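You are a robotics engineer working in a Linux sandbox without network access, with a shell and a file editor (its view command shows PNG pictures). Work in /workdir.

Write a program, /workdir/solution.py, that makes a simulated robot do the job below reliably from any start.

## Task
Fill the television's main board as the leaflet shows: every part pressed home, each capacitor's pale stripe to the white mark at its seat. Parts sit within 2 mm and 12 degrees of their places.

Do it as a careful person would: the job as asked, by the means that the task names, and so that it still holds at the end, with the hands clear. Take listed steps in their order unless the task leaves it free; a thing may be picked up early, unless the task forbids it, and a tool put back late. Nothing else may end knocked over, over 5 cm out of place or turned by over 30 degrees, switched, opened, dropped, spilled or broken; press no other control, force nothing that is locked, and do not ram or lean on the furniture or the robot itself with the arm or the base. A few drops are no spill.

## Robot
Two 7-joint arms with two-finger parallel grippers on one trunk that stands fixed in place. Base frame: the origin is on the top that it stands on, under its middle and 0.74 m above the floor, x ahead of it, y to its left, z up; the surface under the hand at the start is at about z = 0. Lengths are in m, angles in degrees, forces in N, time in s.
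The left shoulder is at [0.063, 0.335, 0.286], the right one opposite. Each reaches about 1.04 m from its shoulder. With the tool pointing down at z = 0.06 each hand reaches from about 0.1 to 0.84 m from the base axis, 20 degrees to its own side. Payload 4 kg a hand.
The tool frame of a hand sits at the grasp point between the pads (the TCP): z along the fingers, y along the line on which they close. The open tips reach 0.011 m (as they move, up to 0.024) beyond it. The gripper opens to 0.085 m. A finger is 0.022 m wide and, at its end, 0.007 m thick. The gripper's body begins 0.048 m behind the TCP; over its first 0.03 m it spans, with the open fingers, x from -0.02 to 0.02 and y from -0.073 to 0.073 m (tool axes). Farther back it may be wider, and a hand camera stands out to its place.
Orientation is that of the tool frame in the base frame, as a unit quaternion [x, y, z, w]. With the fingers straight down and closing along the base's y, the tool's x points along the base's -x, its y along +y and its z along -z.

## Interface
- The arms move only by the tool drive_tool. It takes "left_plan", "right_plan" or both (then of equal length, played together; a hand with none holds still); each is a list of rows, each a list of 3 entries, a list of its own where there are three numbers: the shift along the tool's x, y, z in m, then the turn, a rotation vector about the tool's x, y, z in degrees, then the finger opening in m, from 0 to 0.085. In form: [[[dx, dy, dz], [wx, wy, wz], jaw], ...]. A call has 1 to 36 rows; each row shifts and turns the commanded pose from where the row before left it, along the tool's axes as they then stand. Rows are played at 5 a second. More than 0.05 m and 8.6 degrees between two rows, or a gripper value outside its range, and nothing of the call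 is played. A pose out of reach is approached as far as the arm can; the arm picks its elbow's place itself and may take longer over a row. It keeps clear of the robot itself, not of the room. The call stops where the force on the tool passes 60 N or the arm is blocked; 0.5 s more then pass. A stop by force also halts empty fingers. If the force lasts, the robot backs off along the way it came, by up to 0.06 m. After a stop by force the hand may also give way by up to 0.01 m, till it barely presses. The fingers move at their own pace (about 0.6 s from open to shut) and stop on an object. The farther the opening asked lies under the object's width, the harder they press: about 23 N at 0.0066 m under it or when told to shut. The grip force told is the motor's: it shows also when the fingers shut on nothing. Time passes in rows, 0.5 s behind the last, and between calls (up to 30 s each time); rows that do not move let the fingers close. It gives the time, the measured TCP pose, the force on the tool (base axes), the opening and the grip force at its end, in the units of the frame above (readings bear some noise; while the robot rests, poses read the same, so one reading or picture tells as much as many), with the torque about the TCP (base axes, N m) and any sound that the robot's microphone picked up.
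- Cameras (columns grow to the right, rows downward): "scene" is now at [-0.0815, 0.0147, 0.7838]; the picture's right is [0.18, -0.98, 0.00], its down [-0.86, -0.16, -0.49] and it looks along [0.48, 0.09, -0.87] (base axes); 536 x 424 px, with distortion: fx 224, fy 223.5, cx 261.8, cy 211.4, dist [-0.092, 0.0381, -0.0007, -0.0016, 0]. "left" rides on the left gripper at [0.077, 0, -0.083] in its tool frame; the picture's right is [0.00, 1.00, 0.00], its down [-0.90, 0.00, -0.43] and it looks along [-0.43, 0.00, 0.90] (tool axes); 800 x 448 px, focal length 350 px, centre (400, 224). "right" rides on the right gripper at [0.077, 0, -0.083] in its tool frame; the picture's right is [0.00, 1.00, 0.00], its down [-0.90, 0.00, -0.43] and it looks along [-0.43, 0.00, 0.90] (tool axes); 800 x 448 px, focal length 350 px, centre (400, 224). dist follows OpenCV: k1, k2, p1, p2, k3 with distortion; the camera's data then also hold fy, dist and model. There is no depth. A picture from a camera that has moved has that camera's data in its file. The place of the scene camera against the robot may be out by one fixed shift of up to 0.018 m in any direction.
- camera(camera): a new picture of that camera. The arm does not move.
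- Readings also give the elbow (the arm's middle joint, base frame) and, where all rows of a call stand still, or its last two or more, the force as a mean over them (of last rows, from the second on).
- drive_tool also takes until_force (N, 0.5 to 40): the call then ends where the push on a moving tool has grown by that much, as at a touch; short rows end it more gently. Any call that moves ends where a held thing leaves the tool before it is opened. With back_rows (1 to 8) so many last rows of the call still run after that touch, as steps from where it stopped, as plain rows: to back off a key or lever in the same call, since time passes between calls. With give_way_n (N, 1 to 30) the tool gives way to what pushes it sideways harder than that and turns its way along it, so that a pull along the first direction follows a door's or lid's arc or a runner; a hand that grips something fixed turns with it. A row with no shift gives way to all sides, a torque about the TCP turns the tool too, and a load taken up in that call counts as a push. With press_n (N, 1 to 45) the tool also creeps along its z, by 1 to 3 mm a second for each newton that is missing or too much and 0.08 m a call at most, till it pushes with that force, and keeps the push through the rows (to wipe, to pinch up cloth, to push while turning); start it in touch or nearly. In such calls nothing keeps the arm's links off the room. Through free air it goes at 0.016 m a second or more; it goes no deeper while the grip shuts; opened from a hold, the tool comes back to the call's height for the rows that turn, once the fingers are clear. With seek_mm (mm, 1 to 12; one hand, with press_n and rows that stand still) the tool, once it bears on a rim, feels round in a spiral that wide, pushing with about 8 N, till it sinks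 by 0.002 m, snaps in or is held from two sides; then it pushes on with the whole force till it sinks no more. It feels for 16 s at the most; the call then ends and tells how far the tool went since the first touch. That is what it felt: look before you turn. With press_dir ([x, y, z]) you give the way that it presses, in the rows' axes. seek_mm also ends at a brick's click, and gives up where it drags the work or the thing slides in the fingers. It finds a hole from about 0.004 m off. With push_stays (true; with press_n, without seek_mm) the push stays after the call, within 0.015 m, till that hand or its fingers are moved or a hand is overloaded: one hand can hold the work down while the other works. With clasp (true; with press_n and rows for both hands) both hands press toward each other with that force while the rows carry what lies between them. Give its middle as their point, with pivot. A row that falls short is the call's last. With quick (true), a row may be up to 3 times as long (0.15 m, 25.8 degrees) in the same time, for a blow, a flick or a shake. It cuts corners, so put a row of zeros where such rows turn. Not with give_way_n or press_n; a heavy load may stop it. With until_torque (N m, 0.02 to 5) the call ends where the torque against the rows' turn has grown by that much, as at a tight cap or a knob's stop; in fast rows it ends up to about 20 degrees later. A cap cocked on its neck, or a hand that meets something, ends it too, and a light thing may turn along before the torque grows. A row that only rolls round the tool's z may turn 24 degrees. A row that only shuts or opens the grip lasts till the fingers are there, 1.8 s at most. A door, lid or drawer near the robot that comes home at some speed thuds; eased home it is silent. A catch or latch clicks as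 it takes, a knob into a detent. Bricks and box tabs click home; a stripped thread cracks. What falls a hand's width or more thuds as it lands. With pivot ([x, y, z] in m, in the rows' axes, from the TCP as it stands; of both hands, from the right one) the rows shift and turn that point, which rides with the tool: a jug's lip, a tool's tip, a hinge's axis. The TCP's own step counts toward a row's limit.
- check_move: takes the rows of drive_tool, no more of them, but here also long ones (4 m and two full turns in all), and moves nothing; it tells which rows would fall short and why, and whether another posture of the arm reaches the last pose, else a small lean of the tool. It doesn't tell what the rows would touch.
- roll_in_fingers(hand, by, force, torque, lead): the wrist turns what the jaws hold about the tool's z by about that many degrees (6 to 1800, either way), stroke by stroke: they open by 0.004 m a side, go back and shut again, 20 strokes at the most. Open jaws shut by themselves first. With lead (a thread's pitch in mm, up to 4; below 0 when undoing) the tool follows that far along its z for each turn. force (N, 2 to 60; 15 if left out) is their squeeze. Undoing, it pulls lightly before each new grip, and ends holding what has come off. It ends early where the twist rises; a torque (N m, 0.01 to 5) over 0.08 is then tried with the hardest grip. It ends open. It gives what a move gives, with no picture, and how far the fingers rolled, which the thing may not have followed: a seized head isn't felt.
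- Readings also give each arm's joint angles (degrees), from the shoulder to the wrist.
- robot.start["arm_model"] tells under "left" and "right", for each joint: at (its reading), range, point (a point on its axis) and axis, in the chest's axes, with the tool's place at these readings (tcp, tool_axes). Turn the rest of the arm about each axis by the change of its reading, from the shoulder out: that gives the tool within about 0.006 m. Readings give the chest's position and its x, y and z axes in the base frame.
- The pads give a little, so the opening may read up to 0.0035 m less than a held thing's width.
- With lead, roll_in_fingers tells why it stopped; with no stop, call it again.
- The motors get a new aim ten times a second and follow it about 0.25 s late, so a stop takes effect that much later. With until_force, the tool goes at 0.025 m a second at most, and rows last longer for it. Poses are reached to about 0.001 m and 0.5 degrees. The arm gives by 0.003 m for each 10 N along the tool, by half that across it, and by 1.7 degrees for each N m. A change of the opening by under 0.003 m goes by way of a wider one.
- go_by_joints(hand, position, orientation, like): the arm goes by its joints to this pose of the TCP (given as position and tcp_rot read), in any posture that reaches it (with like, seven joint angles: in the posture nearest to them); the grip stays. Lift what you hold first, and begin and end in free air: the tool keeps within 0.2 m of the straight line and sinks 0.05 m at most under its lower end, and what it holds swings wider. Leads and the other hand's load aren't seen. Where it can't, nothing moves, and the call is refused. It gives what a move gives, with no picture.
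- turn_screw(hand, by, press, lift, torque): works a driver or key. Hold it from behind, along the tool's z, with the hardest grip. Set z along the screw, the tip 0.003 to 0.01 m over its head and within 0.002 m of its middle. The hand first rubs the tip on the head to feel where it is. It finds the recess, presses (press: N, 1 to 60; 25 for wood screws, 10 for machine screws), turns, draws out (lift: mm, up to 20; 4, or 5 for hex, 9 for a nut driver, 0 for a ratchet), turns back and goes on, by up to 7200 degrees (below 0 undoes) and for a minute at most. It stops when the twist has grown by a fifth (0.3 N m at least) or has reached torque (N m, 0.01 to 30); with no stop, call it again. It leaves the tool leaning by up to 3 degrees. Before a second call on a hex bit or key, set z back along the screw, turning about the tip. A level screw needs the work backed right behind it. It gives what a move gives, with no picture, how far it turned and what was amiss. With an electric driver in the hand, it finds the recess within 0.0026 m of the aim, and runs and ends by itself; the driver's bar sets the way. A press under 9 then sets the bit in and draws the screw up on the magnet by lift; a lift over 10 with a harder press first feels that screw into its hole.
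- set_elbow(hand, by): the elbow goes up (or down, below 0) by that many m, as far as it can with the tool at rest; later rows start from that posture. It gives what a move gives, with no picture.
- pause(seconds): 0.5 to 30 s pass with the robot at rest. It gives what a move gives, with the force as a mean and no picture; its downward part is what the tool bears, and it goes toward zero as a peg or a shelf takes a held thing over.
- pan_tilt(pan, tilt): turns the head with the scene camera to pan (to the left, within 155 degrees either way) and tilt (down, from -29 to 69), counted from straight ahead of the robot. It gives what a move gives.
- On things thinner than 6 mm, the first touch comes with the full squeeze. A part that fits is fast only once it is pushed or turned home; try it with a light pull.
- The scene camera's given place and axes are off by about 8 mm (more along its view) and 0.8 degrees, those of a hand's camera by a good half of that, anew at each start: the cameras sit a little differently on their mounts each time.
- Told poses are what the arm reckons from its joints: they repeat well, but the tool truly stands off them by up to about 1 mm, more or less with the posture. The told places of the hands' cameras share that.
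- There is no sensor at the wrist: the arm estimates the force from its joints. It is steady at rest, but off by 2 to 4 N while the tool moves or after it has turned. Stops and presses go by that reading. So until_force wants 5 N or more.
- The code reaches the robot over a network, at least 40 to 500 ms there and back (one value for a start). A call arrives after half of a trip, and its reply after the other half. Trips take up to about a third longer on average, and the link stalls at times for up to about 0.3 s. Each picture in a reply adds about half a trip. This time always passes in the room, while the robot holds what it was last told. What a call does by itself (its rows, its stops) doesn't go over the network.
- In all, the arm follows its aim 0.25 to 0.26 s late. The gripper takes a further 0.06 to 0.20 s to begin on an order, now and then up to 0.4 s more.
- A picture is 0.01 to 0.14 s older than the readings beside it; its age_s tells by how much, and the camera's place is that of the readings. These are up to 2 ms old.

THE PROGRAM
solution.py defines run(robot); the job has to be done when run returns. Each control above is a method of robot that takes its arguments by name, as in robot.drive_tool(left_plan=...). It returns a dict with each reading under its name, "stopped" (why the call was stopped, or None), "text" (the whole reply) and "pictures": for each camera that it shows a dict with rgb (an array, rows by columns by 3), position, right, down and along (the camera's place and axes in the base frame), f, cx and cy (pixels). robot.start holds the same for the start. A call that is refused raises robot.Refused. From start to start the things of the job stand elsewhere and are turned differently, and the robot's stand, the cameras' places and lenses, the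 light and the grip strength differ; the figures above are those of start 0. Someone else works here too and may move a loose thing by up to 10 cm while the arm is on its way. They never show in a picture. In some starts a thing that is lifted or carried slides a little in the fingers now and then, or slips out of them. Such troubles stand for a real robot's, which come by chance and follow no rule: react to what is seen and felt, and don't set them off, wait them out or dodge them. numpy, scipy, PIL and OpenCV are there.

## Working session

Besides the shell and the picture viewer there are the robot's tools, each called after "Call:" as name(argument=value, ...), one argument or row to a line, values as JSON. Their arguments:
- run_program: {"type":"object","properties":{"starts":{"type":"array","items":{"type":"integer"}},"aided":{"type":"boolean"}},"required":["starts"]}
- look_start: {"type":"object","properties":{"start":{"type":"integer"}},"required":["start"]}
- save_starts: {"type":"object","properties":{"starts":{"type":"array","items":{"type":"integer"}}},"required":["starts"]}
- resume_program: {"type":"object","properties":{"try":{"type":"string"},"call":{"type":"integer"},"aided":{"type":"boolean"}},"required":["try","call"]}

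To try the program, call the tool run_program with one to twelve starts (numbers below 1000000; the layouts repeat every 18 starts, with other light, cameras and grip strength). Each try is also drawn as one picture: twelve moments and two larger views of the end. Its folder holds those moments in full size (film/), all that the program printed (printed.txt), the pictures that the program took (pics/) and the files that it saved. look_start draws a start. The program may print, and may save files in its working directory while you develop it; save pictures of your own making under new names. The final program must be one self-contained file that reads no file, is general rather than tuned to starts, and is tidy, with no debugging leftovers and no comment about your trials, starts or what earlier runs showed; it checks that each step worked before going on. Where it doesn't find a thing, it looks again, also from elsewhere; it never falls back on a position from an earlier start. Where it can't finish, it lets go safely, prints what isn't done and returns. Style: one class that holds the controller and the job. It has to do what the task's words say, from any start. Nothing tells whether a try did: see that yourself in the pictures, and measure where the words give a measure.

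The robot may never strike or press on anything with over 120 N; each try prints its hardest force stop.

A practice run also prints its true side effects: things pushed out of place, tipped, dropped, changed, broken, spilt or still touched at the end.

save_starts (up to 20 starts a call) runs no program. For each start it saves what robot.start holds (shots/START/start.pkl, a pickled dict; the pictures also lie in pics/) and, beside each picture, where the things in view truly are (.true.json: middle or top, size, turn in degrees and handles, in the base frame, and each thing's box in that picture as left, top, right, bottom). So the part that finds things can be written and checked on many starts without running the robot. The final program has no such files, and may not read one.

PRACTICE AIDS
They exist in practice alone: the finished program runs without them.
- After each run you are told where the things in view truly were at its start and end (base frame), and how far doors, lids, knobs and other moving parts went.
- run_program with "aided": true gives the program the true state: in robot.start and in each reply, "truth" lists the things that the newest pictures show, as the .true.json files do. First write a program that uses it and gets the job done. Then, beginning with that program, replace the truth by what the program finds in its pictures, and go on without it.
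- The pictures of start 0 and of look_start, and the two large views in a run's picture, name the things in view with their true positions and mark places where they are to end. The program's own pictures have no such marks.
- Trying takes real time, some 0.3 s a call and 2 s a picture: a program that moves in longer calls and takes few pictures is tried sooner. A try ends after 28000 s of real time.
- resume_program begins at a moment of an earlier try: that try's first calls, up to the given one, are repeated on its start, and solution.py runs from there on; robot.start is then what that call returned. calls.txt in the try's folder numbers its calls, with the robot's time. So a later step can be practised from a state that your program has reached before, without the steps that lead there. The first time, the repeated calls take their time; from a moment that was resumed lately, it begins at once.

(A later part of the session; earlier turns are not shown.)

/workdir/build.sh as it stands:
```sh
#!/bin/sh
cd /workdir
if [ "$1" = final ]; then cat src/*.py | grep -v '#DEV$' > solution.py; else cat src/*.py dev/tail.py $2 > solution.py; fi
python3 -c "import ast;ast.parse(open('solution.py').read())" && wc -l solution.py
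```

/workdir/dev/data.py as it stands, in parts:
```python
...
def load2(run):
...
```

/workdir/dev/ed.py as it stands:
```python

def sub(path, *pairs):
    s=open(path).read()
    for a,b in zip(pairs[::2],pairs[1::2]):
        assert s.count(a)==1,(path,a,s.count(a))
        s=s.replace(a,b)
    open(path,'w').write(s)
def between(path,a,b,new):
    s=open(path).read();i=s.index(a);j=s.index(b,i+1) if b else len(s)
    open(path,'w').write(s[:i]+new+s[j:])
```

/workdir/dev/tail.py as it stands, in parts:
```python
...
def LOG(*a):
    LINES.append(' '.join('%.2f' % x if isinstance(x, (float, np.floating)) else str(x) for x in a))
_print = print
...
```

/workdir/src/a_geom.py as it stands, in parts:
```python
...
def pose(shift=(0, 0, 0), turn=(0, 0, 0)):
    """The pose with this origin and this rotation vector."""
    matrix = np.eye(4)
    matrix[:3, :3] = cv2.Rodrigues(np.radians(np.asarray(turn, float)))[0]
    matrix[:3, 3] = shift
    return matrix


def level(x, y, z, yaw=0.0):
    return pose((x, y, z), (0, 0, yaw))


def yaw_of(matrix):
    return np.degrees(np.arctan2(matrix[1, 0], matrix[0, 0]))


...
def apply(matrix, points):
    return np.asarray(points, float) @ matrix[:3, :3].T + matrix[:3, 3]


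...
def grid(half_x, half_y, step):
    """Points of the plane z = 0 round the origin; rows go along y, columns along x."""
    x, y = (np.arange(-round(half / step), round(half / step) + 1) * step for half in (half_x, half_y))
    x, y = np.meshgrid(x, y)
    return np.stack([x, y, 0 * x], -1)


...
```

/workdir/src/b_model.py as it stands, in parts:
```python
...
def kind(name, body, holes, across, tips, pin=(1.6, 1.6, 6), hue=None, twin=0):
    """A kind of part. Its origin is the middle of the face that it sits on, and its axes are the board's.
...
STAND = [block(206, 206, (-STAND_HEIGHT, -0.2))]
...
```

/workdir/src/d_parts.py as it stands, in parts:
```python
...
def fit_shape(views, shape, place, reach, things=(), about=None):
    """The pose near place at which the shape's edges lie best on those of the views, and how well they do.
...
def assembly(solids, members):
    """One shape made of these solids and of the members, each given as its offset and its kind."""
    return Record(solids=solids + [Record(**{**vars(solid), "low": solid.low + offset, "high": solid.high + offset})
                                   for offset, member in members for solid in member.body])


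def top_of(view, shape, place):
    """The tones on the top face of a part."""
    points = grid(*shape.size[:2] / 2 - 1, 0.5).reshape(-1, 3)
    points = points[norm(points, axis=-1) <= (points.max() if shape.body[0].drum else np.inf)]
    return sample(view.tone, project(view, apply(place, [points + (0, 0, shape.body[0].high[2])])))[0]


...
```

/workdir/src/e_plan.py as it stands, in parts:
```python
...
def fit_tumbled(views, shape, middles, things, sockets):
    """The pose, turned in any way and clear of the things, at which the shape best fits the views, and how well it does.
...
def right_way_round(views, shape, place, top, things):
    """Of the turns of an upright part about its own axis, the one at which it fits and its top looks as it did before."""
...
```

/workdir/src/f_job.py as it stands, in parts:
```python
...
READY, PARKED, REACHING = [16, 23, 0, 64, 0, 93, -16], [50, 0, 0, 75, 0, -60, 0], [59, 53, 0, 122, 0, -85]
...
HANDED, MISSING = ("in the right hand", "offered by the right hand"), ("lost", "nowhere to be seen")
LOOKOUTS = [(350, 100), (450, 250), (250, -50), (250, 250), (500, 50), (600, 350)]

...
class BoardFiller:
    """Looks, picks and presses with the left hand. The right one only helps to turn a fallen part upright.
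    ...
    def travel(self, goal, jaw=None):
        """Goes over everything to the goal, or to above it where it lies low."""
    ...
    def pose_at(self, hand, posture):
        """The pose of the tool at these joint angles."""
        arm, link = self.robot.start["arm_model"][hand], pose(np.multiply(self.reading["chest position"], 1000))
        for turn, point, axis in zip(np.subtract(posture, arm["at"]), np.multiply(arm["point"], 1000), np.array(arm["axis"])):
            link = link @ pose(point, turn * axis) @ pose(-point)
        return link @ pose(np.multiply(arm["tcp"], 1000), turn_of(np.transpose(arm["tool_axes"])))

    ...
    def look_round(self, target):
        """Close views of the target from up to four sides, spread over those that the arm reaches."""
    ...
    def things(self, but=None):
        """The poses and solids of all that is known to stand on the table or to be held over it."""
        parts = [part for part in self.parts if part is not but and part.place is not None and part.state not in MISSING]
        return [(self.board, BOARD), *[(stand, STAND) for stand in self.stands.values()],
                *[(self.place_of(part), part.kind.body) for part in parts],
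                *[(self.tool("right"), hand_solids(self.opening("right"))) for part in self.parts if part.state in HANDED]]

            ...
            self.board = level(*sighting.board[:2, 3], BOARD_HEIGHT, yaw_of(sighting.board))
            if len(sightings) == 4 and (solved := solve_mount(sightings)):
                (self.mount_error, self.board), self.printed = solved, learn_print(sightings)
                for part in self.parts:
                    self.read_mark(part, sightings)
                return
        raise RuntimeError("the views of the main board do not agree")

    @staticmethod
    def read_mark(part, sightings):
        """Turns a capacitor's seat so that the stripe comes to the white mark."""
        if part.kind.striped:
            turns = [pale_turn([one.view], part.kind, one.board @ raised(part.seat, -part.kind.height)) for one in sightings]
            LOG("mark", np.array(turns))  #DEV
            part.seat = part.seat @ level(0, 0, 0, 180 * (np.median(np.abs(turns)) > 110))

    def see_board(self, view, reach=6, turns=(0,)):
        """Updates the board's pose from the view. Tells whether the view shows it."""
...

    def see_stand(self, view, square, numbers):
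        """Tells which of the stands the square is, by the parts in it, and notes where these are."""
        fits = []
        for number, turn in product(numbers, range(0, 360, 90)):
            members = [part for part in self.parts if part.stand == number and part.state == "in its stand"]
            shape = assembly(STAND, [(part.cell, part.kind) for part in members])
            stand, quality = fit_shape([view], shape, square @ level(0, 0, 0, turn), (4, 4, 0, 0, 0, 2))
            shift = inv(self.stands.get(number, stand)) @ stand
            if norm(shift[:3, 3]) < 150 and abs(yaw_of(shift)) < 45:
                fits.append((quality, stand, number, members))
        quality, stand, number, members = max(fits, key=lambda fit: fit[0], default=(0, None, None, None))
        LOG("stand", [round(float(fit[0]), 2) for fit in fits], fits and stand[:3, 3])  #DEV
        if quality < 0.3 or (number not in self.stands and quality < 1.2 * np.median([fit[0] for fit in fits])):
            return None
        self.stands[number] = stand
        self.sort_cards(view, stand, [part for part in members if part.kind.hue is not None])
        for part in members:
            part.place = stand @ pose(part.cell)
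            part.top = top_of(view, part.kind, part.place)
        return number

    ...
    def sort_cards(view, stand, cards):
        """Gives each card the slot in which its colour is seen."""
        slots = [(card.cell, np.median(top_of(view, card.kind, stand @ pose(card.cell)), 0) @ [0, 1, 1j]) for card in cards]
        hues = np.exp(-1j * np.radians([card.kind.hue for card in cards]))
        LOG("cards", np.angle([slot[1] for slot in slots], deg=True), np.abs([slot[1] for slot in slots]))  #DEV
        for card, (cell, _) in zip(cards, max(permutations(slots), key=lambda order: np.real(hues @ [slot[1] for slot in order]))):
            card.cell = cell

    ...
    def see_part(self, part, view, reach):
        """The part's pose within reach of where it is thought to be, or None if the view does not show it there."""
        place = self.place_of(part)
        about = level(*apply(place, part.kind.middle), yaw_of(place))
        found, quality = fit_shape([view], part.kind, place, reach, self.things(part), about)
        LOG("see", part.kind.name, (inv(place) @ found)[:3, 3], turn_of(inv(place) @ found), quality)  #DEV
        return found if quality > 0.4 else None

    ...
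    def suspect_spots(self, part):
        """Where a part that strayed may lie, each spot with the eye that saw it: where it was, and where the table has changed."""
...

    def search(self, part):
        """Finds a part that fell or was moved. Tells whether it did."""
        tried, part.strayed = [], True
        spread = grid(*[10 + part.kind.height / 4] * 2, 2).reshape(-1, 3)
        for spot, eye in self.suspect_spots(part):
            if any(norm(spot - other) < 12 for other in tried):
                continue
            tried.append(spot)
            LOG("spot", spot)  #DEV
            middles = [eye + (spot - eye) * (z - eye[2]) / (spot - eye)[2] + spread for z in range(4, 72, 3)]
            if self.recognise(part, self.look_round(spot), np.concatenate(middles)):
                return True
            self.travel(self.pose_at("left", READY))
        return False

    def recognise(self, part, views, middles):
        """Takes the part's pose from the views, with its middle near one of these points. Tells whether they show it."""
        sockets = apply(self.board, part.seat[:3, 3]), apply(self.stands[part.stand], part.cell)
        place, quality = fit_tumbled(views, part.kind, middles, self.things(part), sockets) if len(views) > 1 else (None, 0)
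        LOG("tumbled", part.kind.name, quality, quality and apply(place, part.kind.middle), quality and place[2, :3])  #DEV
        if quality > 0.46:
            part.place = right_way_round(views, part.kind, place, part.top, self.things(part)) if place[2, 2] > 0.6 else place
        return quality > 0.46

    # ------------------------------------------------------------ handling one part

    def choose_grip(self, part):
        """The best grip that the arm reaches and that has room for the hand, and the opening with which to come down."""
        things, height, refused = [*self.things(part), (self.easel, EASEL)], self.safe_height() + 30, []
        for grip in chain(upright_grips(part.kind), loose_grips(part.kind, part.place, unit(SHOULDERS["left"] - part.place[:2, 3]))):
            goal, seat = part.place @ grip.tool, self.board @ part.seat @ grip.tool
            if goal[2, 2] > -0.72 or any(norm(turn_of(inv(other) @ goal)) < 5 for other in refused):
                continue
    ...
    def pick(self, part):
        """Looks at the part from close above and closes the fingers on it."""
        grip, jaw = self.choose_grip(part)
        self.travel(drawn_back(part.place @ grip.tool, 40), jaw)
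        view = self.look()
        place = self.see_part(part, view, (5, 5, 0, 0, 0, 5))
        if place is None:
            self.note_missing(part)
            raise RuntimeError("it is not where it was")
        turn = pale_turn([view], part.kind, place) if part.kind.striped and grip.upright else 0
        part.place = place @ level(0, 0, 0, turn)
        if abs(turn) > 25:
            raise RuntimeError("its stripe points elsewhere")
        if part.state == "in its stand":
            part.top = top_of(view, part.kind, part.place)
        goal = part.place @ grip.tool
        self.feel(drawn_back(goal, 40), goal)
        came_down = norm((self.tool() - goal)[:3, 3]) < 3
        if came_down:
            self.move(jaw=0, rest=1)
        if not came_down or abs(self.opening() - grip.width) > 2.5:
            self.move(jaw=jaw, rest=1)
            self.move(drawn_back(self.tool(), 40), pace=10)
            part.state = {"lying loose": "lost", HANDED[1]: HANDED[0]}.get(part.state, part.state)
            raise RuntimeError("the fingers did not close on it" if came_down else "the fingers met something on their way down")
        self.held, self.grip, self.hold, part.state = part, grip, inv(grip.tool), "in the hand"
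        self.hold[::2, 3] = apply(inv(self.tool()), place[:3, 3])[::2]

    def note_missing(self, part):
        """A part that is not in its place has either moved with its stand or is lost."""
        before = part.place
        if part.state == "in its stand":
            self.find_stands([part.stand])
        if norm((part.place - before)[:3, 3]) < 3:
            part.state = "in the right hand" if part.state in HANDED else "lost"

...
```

View /workdir/runs/020_start111/film.png

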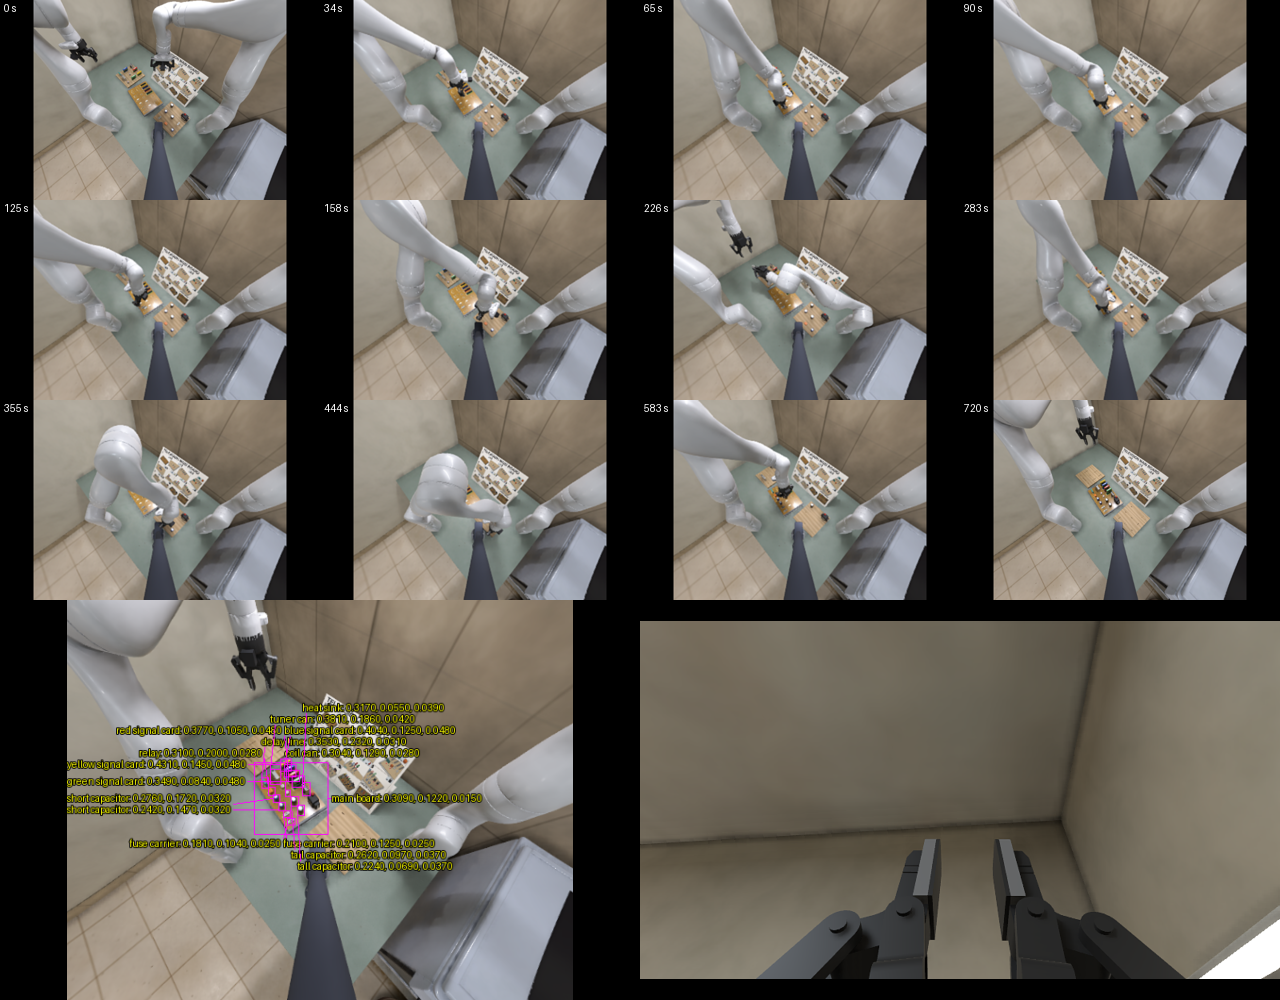

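```bash
cd /workdir && cat > dev/exp_move.py <<'EOF'

def moved_install(self, part):
    k = [p is part for p in self.parts].index(True)
    if k > 5 or hasattr(part, 'tried'): return
    part.tried = 1; sign = 1 if self.board[0, 3] > 340 else -1
    if k in (0, 2):
        self.stands[part.stand] = self.stands[part.stand] @ (level(-50 * sign, 60, 0, 12) if k == 0 else level(66 * sign, 0, 0))
        for p in self.parts:
            if p.stand == part.stand and p.state == 'in its stand': p.place = self.stands[p.stand] @ pose(p.cell)
    if k == 1: self.board = self.board @ level(-60 * sign, 60, 0, 15 * sign)
    if k == 3: self.board = self.board @ level(9 * sign, -8, 0, 2)
    if k == 4:
        self.stands[1] = self.stands[1] @ level(7, 6 * sign, 0, 1)
        for p in self.parts:
            if p.stand == 1 and p.state == 'in its stand': p.place = self.stands[1] @ pose(p.cell)
    if k == 5: self.board = self.board @ level(2, -3, 0, 4 * sign)
    INSTALL(self, part)
INSTALL, BoardFiller.install = BoardFiller.install, moved_install
def print(*a):
    LOG('PRINT', *a); _print(', '.join(x for x in a[0].split(', ') if 'its stand' not in x)[:200])
EOF
./build.sh dev dev/exp_move.py
```

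```text
1357 solution.py
```

Call:
run_program(
  starts=[16,17],
  aided=true,
)

```text
start 16: the program ran to its end; ended at 734 s after 478 calls; force stops 0; side effects: none; picture: runs/021_start16/film.png
truly, at the start (base frame, m): main board middle [0.291, 0.077, 0.015], turned -130.0 degrees; fuse carrier middle [0.094, -0.043, 0.018], turned -135.0 degrees; fuse carrier middle [0.049, -0.185, 0.018], turned -135.0 degrees; coil can middle [0.405, 0.269, 0.021], turned -136.0 degrees; coil can middle [0.499, 0.266, 0.021], turned -136.0 degrees; relay middle [0.047, -0.09, 0.021], turned -135.0 degrees; delay line middle [0.499, 0.361, 0.024], turned -136.0 degrees; short capacitor middle [0.142, -0.091, 0.025], turned -135.0 degrees; short capacitor middle [0.001, -0.136, 0.025], turned -135.0 degrees; yellow signal card middle [0.499, 0.171, 0.031], turned -136.0 degrees; blue signal card middle [0.547, 0.312, 0.031], turned -136.0 degrees; red signal card middle [0.547, 0.217, 0.031], turned -136.0 degrees; green signal card middle [0.452, 0.22, 0.031], turned -136.0 degrees; tall capacitor middle [0.095, -0.138, 0.03], turned -135.0 degrees; tall capacitor middle [0.19, -0.139, 0.03], turned -135.0 degrees; tuner can middle [0.452, 0.315, 0.035], turned -136.0 degrees
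truly, at the end (base frame, m): main board middle [0.291, 0.077, 0.015], turned -130.0 degrees; fuse carrier middle [0.194, 0.057, 0.025], turned -130.0 degrees; fuse carrier middle [0.171, 0.03, 0.025], turned -130.0 degrees; coil can middle [0.284, 0.083, 0.028], turned -130.0 degrees; coil can middle [0.499, 0.265, 0.021], turned -136.0 degrees; relay middle [0.274, 0.153, 0.028], turned -130.0 degrees; delay line middle [0.308, 0.194, 0.031], turned -130.0 degrees; short capacitor middle [0.142, -0.09, 0.025], turned -135.0 degrees; short capacitor middle [0.001, -0.135, 0.025], turned -135.0 degrees; yellow signal card middle [0.498, 0.171, 0.031], turned -136.0 degrees; blue signal card middle [0.524, 0.305, 0.018], turned -112.0 degrees; red signal card middle [0.546, 0.217, 0.031], turned -136.0 degrees; green signal card middle [0.451, 0.22, 0.031], turned -136.0 degrees; tall capacitor middle [0.095, -0.137, 0.03], turned -135.0 degrees; tall capacitor middle [0.19, -0.138, 0.03], turned -135.0 degrees; tuner can middle [0.451, 0.314, 0.035], turned -136.0 degrees
fuse carrier: it is not where it was
coil can: it does not go into its seat
coil can: the fingers did not close on it
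coil can: the fingers met something on their way down
coil can: the fingers met something on their way down
coil can: the fingers did not close on it
coil can: the fingers did not close on it
coil can: the fingers met something on their way down
coil can: the fingers did not close on it
coil can: it is not where it was
relay: it is not where it was
Not done: coil can (lost)
t 733.7 calls 478 pics 97 real 939 cpu 98

start 17: the program ran to its end; ended at 587 s after 402 calls; force stops 0; side effects: none; picture: runs/021_start17/film.png
truly, at the start (base frame, m): main board middle [0.394, 0.092, 0.015], turned -136.0 degrees; fuse carrier middle [0.157, 0.018, 0.018], turned -131.0 degrees; fuse carrier middle [0.121, -0.126, 0.018], turned -131.0 degrees; coil can middle [0.469, 0.301, 0.021], turned -134.0 degrees; coil can middle [0.564, 0.302, 0.021], turned -134.0 degrees; relay middle [0.113, -0.031, 0.021], turned -131.0 degrees; delay line middle [0.561, 0.396, 0.024], turned -134.0 degrees; short capacitor middle [0.208, -0.027, 0.025], turned -131.0 degrees; short capacitor middle [0.07, -0.081, 0.025], turned -131.0 degrees; yellow signal card middle [0.567, 0.207, 0.031], turned -134.0 degrees; blue signal card middle [0.61, 0.349, 0.031], turned -134.0 degrees; red signal card middle [0.613, 0.254, 0.031], turned -134.0 degrees; green signal card middle [0.518, 0.254, 0.031], turned -134.0 degrees; tall capacitor middle [0.165, -0.076, 0.03], turned -131.0 degrees; tall capacitor middle [0.259, -0.072, 0.03], turned -131.0 degrees; tuner can middle [0.515, 0.349, 0.035], turned -134.0 degrees
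truly, at the end (base frame, m): main board middle [0.395, 0.092, 0.015], turned -136.0 degrees; fuse carrier middle [0.296, 0.082, 0.025], turned -136.0 degrees; fuse carrier middle [0.27, 0.057, 0.025], turned -136.0 degrees; coil can middle [0.388, 0.098, 0.028], turned -136.0 degrees; relay middle [0.385, 0.169, 0.028], turned -136.0 degrees; delay line middle [0.423, 0.206, 0.031], turned -136.0 degrees; short capacitor middle [0.208, -0.026, 0.025], turned -131.0 degrees; short capacitor middle [0.07, -0.081, 0.025], turned -131.0 degrees; yellow signal card middle [0.567, 0.207, 0.031], turned -134.0 degrees; blue signal card middle [0.609, 0.349, 0.031], turned -134.0 degrees; red signal card middle [0.612, 0.254, 0.031], turned -134.0 degrees; green signal card middle [0.498, 0.272, 0.037], turned -128.0 degrees; tall capacitor middle [0.164, -0.076, 0.03], turned -131.0 degrees; tall capacitor middle [0.259, -0.071, 0.03], turned -131.0 degrees; tuner can middle [0.514, 0.349, 0.035], turned -134.0 degrees; heat sink middle [0.66, 0.3, 0.032], turned -134.0 degrees
fuse carrier: it is not where it was
coil can: it does not go into its seat
coil can: the fingers did not close on it
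coil can: the fingers met something on their way down
coil can: the fingers did not close on it
coil can: it is not where it was
coil can: the fingers did not close on it
coil can: the fingers did not close on it
coil can: the fingers did not close on it
coil can: it is not where it was
relay: it is not where it was
Not done: coil can (lost)
t 586.9 calls 402 pics 83 real 715 cpu 74
```

```bash
cd /workdir && for s in 16 17; do echo == $s; awk '/^#[0-9]+ /{n=$1} /^PRINT|^tumbled|^see coil|^stand|^load/{print n,$0}' runs/021_start$s/log.txt | sed 's/ \+/ /g' | cut -c1-110 | sed -n '3,26p'; done; cat > tmp/t.py <<'EOF'
import glob,re,collections,numpy as np
Q=collections.defaultdict(list)
for f in glob.glob('runs/020*/log.txt')+glob.glob('runs/01[3-9]*/log.txt'):
    L=open(f).read().split('\n')
    for i,l in enumerate(L):
        if l.startswith('see ') and not L[i-1].startswith('board') and not any(x.startswith('tumbled') for x in L[i-9:i]): Q[l[4:].split(' [')[0]].append(float(l.split()[-1]))
for k,v in Q.items(): print(k,len(v),np.sort(v)[:4],np.median(v))
EOF
python3 tmp/t.py
```

```text
== 16
#29 stand [0.68] [ 95.18 -137.17 13.21]
#29 PRINT fuse carrier: it is not where it was
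#36 load [-0. 0.11 -0.34] [ 0. 0. -0.] 0.51
#52 load [ 0. 0.04 -1.06] [-0. -0. 0.] 0.53
#56 load [ 0. -0.03 -0.94] [-0. -0. 0.] 0.51
#68 see coil can [ 0.69 -0.21 0. ] [ 0. 0. -1.97] 0.65
#72 load [-0. 0.14 15.85] [0. 0. 0.] 0.28
#77 load [-0. 0.18 15.85] [ 0. 0. -0.] 0.28
#83 load [ 1.82 -0.62 6.03] [12.1 0. -0. ] 0.53
#86 load [ 2.04 -0.62 5.78] [13.24 0. 0. ] 0.56
#89 load [ 0. -0.13 15.81] [-0. -0. 0.] 0.37
#92 load [ 1.79 -0.63 5.9 ] [12.94 -0. -0. ] 0.52
#98 PRINT coil can: it does not go into its seat
#127 tumbled coil can 0.44 [501.34 314.93 48.31] [-0.07 0. -1. ]
#153 tumbled coil can 0.50 [539.6 316.62 36.57] [ 0.03 0.01 -1. ]
#156 see coil can [ 0.25 -3.42 -0.01] [-0.09 -0.01 2.6 ] 0.47
#160 PRINT coil can: the fingers did not close on it
#186 tumbled coil can 0.51 [531.08 319.19 28.44] [-0.04 -0.06 -1. ]
#189 see coil can [ 5.69 -0.32 -0.2 ] [-0.13 -0.2 -3.46] 0.47
#192 PRINT coil can: the fingers met something on their way down
#217 tumbled coil can 0.51 [531.49 318.23 31.46] [-0.11 -0.01 -0.99]
#220 see coil can [ 4.72 0.28 -0.51] [-0.24 -0.02 -2.24] 0.59
#223 PRINT coil can: the fingers met something on their way down
#248 tumbled coil can 0.51 [530.77 319.08 29.93] [-0.03 -0.03 -1. ]
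== 17
#28 stand [0.71] [165.68 -76.73 13.13]
#28 PRINT fuse carrier: it is not where it was
#35 load [ 0. -0.17 -1.02] [ 0. 0. -0.] 0.52
#52 load [-0. -0.18 -0.76] [ 0. -0. 0.] 0.50
#56 load [-0. -0.23 -1.01] [ 0. -0. -0.] 0.51
#68 see coil can [-0.57 -1.78 0. ] [ 0. 0. -0.16] 0.58
#72 load [-0. -0.29 10.13] [ 0. 0. -0.] 0.38
#75 load [-0. -0.17 10.28] [ 0. 0. -0.] 0.47
#78 load [ 1.55 -0.77 6.97] [ 9.13 -0. 0. ] 0.36
#81 load [ 5. -1.26 3.71] [ 8.23 -0. 0. ] 0.49
#84 load [-0. -0.01 11.49] [-0. -0. 0.] 0.41
#87 load [ 2.16 -1.01 4.09] [17.64 0. -0. ] 0.47
#93 PRINT coil can: it does not go into its seat
#120 tumbled coil can 0.51 [512.81 259.54 35.78] [ 0.07 -0.03 -1. ]
#123 see coil can [ 0.49 -1.32 0.07] [-0.14 0.05 1.95] 0.45
#127 PRINT coil can: the fingers did not close on it
#155 tumbled coil can 0.50 [508.81 258.98 33.26] [-0.1 0.02 -0.99]
#158 see coil can [ 0.02 -1.42 -0.03] [-0.17 0.03 -1.68] 0.45
#161 PRINT coil can: the fingers met something on their way down
#188 tumbled coil can 0.49 [508.51 258.56 35.89] [-0.03 0.05 -1. ]
#191 see coil can [0.83 1.2 0.04] [ 0.03 -0.06 1.05] 0.42
#195 PRINT coil can: the fingers did not close on it
#223 tumbled coil can 0.53 [509.6 257.81 33.19] [ 0. -0.02 -1. ]
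#226 see coil can [ 0.86 -2.33 0.04] [ 0. -0.04 -2.1 ] 0.38
fuse carrier 33 [0.52 0.54 0.54 0.54] 0.6
coil can 33 [0.55 0.57 0.58 0.59] 0.62
relay 18 [0.65 0.66 0.68 0.7 ] 0.71
delay line 24 [0.65 0.65 0.65 0.66] 0.69
short capacitor 32 [0.59 0.6  0.6  0.6 ] 0.63
yellow signal card 15 [0.66 0.66 0.67 0.68] 0.7
blue signal card 15 [0.7  0.72 0.74 0.74] 0.75
red signal card 15 [0.68 0.7  0.72 0.72] 0.73
green signal card 15 [0.64 0.66 0.67 0.68] 0.69
tall capacitor 30 [0.52 0.54 0.57 0.58] 0.61
heat sink 30 [0.57 0.58 0.6  0.61] 0.67
tuner can 29 [0.47 0.48 0.49 0.5 ] 0.55
line transformer 20 [0.55 0.58 0.59 0.63] 0.665
```

```bash
cd /workdir && cat > tmp/t.py <<'EOF'
exec(open('dev/data.py').read())
import collections
D=collections.defaultdict(list)
for f in sorted(glob.glob('runs/02[01]*/log.txt')):
    run=f.split('/')[1];L=open(f).read().split('\n');V={v.n:v for v in load2(run)};row=[]
    for i,l in enumerate(L):
        if l.startswith('see ') and 'picture' in L[i-1]:
            v=V[int(L[i-1].split()[0][1:])];j=v.job;p=next((p for p in j.parts if p.state!='seated'))
            if p.state!='in its stand' or not l.startswith('see '+p.kind.name): continue
            P=j.see_part(p,v,(5,5,0,0,0,5))
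            if P is None: continue
            d=norm((np.median(top_of(v,p.kind,P),0)-np.median(p.top,0))[1:])
            mem=[o for o in j.parts if o.stand==p.stand and o.state=='in its stand']
            q=fit_shape([v],assembly(STAND,[(o.cell,o.kind) for o in mem]),j.stands[p.stand],(4,4,0,0,0,2))[1]
            if run<'021': D[p.kind.name].append((d,q))
            else: row.append((p.kind.name[:5],round(float(d),2),round(float(q),2)))
    if row: print(row)
for k,v in D.items(): v=np.array(v);print(k,len(v),np.sort(v[:,0])[-3:],np.sort(v[:,1])[:3])
EOF
python3 tmp/t.py
```

```text
[('fuse ', 0.01, 0.6), ('fuse ', 0.01, 0.62), ('coil ', 0.9, 0.19)]
[('fuse ', 0.01, 0.62), ('fuse ', 0.02, 0.63), ('coil ', 0.32, 0.22)]
fuse carrier 24 [0.02 0.02 0.02] [0.56 0.56 0.57]
coil can 24 [0.12 0.12 0.13] [0.53 0.55 0.56]
relay 12 [0.27 0.37 0.42] [0.58 0.58 0.59]
delay line 12 [0.17 0.18 0.2 ] [0.6  0.6  0.61]
short capacitor 24 [0.03 0.03 0.04] [0.56 0.57 0.59]
yellow signal card 12 [0.2  0.21 0.31] [0.56 0.57 0.6 ]
blue signal card 12 [0.18 0.19 0.23] [0.63 0.65 0.65]
red signal card 12 [0.27 0.31 0.32] [0.55 0.58 0.59]
green signal card 12 [0.21 0.23 0.25] [0.56 0.58 0.59]
tall capacitor 24 [0.02 0.03 0.04] [0.56 0.56 0.57]
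heat sink 12 [0.03 0.03 0.05] [0.61 0.62 0.65]
tuner can 12 [0.08 0.09 0.09] [0.53 0.55 0.56]
line transformer 12 [0.01 0.01 0.02] [0.58 0.6  0.62]
```

```bash
cd /workdir && cat > tmp/e.py <<'EOF'
exec(open('dev/ed.py').read())
between('src/f_job.py','    def see_stand(','    @staticmethod\n    def sort_cards','''    def left_in(self, stand):
        return [part for part in self.parts if part.stand == stand and part.state == "in its stand"]

    def fit_stand(self, view, number, place):
        """The pose near place at which the view shows this stand with the parts that are left in it, and how well it does."""
        shape = assembly(STAND, [(part.cell, part.kind) for part in self.left_in(number)])
        return fit_shape([view], shape, place, (4, 4, 0, 0, 0, 2))

    def see_stand(self, view, square, numbers):
        """Tells which of the stands the square is, by the parts in it, and notes where these are."""
        fits = []
        for number, turn in product(numbers, range(0, 360, 90)):
            stand, quality = self.fit_stand(view, number, square @ level(0, 0, 0, turn))
            shift = inv(self.stands.get(number, stand)) @ stand
            if norm(shift[:3, 3]) < 150 and abs(yaw_of(shift)) < 45:
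                fits.append((quality, stand, number))
        quality, stand, number = max(fits, key=lambda fit: fit[0], default=(0, None, None))
        LOG("stand", [round(float(fit[0]), 2) for fit in fits], fits and stand[:3, 3])  #DEV
        if quality < 0.3 or (number not in self.stands and quality < 1.2 * np.median([fit[0] for fit in fits])):
            return None
        self.stands[number] = stand
        self.sort_cards(view, stand, [part for part in self.left_in(number) if part.kind.hue is not None])
        for part in self.left_in(number):
            part.place = stand @ pose(part.cell)
            part.top = top_of(view, part.kind, part.place)
        return number

''')
between('src/f_job.py','    def search(','    # ------------------------------------------------------------ handling','''    def search(self, part):
        """Finds a part that fell or was moved, going from spot to spot till it is plainly seen. Tells whether it is seen at all."""
        tried, best, part.strayed = [], FAINTLY_SEEN, True
        spread = grid(*[10 + part.kind.height / 4] * 2, 2).reshape(-1, 3)
        for spot, eye in self.suspect_spots(part):
            if any(norm(spot - other) < 12 for other in tried):
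                continue
            tried.append(spot)
            LOG("spot", spot)  #DEV
            middles = [eye + (spot - eye) * (z - eye[2]) / (spot - eye)[2] + spread for z in range(4, 72, 3)]
            best = self.recognise(part, self.look_round(spot), np.concatenate(middles), best)
            if best > PLAINLY_SEEN:
                break
            self.travel(self.pose_at("left", READY))
        return best > FAINTLY_SEEN

    def recognise(self, part, views, middles, best=FAINTLY_SEEN):
        """Takes the part's pose from the views, near one of these middles, if it fits better than the best so far; returns the best."""
        sockets = apply(self.board, part.seat[:3, 3]), apply(self.stands[part.stand], part.cell)
        place, quality = fit_tumbled(views, part.kind, middles, self.things(part), sockets) if len(views) > 1 else (None, 0)
        LOG("tumbled", part.kind.name, quality, quality and apply(place, part.kind.middle), quality and place[2, :3])  #DEV
        if quality > best:
            part.place = right_way_round(views, part.kind, place, part.top, self.things(part)) if place[2, 2] > 0.6 else place
        return max(best, quality)

''')
sub('src/f_job.py',
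'''        if place is None:
            self.note_missing(part)
''','''        stand_moved = part.state == "in its stand" and self.fit_stand(view, part.stand, self.stands[part.stand])[1] < 0.36
        if place is None or stand_moved:
            self.note_missing(part)
''',
'LOOKOUTS = ','FAINTLY_SEEN, PLAINLY_SEEN = 0.46, 0.54\nLOOKOUTS = ')
EOF
python3 tmp/e.py; ./build.sh dev dev/exp_move.py
```

```text
1366 solution.py
```

Call:
run_program(
  starts=[16,17],
  aided=true,
)

```text
start 16: the program ran to its end; ended at 274 s after 145 calls; force stops 0; side effects: none; picture: runs/022_start16/film.png
truly, at the start (base frame, m): main board middle [0.291, 0.077, 0.015], turned -130.0 degrees; fuse carrier middle [0.094, -0.043, 0.018], turned -135.0 degrees; fuse carrier middle [0.049, -0.185, 0.018], turned -135.0 degrees; coil can middle [0.405, 0.269, 0.021], turned -136.0 degrees; coil can middle [0.499, 0.266, 0.021], turned -136.0 degrees; relay middle [0.047, -0.09, 0.021], turned -135.0 degrees; delay line middle [0.499, 0.361, 0.024], turned -136.0 degrees; short capacitor middle [0.142, -0.091, 0.025], turned -135.0 degrees; short capacitor middle [0.001, -0.136, 0.025], turned -135.0 degrees; yellow signal card middle [0.499, 0.171, 0.031], turned -136.0 degrees; blue signal card middle [0.547, 0.312, 0.031], turned -136.0 degrees; red signal card middle [0.547, 0.217, 0.031], turned -136.0 degrees; green signal card middle [0.452, 0.22, 0.031], turned -136.0 degrees; tall capacitor middle [0.095, -0.138, 0.03], turned -135.0 degrees; tall capacitor middle [0.19, -0.139, 0.03], turned -135.0 degrees; tuner can middle [0.452, 0.315, 0.035], turned -136.0 degrees
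truly, at the end (base frame, m): main board middle [0.291, 0.077, 0.015], turned -130.0 degrees; fuse carrier middle [0.194, 0.057, 0.025], turned -130.0 degrees; fuse carrier middle [0.171, 0.03, 0.025], turned -130.0 degrees; coil can middle [0.284, 0.083, 0.028], turned -130.0 degrees; coil can middle [0.307, 0.111, 0.028], turned -130.0 degrees; relay middle [0.274, 0.153, 0.028], turned -130.0 degrees; delay line middle [0.308, 0.194, 0.031], turned -130.0 degrees; short capacitor middle [0.142, -0.091, 0.025], turned -135.0 degrees; short capacitor middle [0.001, -0.135, 0.025], turned -135.0 degrees; yellow signal card middle [0.499, 0.171, 0.031], turned -136.0 degrees; blue signal card middle [0.546, 0.312, 0.031], turned -136.0 degrees; red signal card middle [0.546, 0.217, 0.031], turned -136.0 degrees; green signal card middle [0.452, 0.22, 0.031], turned -136.0 degrees; tall capacitor middle [0.096, -0.137, 0.03], turned -135.0 degrees; tall capacitor middle [0.19, -0.139, 0.03], turned -135.0 degrees; tuner can middle [0.452, 0.314, 0.035], turned -136.0 degrees
fuse carrier: it is not where it was
coil can: it is not where it was
relay: it is not where it was

t 274.3 calls 145 pics 44 real 306 cpu 20

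start 17: the program ran to its end; ended at 252 s after 146 calls; force stops 0; side effects: none; picture: runs/022_start17/film.png
truly, at the start (base frame, m): main board middle [0.394, 0.092, 0.015], turned -136.0 degrees; fuse carrier middle [0.157, 0.018, 0.018], turned -131.0 degrees; fuse carrier middle [0.121, -0.126, 0.018], turned -131.0 degrees; coil can middle [0.469, 0.301, 0.021], turned -134.0 degrees; coil can middle [0.564, 0.302, 0.021], turned -134.0 degrees; relay middle [0.113, -0.031, 0.021], turned -131.0 degrees; delay line middle [0.561, 0.396, 0.024], turned -134.0 degrees; short capacitor middle [0.208, -0.027, 0.025], turned -131.0 degrees; short capacitor middle [0.07, -0.081, 0.025], turned -131.0 degrees; yellow signal card middle [0.567, 0.207, 0.031], turned -134.0 degrees; blue signal card middle [0.61, 0.349, 0.031], turned -134.0 degrees; red signal card middle [0.613, 0.254, 0.031], turned -134.0 degrees; green signal card middle [0.518, 0.254, 0.031], turned -134.0 degrees; tall capacitor middle [0.165, -0.076, 0.03], turned -131.0 degrees; tall capacitor middle [0.259, -0.072, 0.03], turned -131.0 degrees; tuner can middle [0.515, 0.349, 0.035], turned -134.0 degrees
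truly, at the end (base frame, m): main board middle [0.394, 0.092, 0.015], turned -136.0 degrees; fuse carrier middle [0.295, 0.082, 0.025], turned -136.0 degrees; fuse carrier middle [0.27, 0.057, 0.025], turned -136.0 degrees; coil can middle [0.388, 0.098, 0.028], turned -136.0 degrees; coil can middle [0.414, 0.123, 0.028], turned -136.0 degrees; relay middle [0.385, 0.169, 0.028], turned -136.0 degrees; delay line middle [0.423, 0.206, 0.031], turned -136.0 degrees; short capacitor middle [0.208, -0.026, 0.025], turned -131.0 degrees; short capacitor middle [0.07, -0.08, 0.025], turned -131.0 degrees; yellow signal card middle [0.567, 0.207, 0.031], turned -134.0 degrees; blue signal card middle [0.609, 0.349, 0.031], turned -134.0 degrees; red signal card middle [0.612, 0.255, 0.031], turned -134.0 degrees; green signal card middle [0.518, 0.254, 0.031], turned -134.0 degrees; tall capacitor middle [0.164, -0.075, 0.03], turned -131.0 degrees; tall capacitor middle [0.259, -0.071, 0.03], turned -131.0 degrees; tuner can middle [0.514, 0.349, 0.035], turned -134.0 degrees
fuse carrier: it is not where it was
coil can: it is not where it was
relay: it is not where it was

t 251.4 calls 146 pics 44 real 298 cpu 21
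```

```bash
cd /workdir && ./build.sh final && grep -n "LOG\|DEV\|truth\|open(\|pickle" solution.py; grep -n "  # \|^# " solution.py | grep -v -- "-----"; awk 'length>137' solution.py; cp solution.py tmp/final_v1.py
```

```text
1294 solution.py
126:# In the leaflet's order: the kind, its seat on the board, its stand, and the column and row of the holes cut for it there.
773:        # The arm settles a little beside its aim, so a small miss is only half believed.
```

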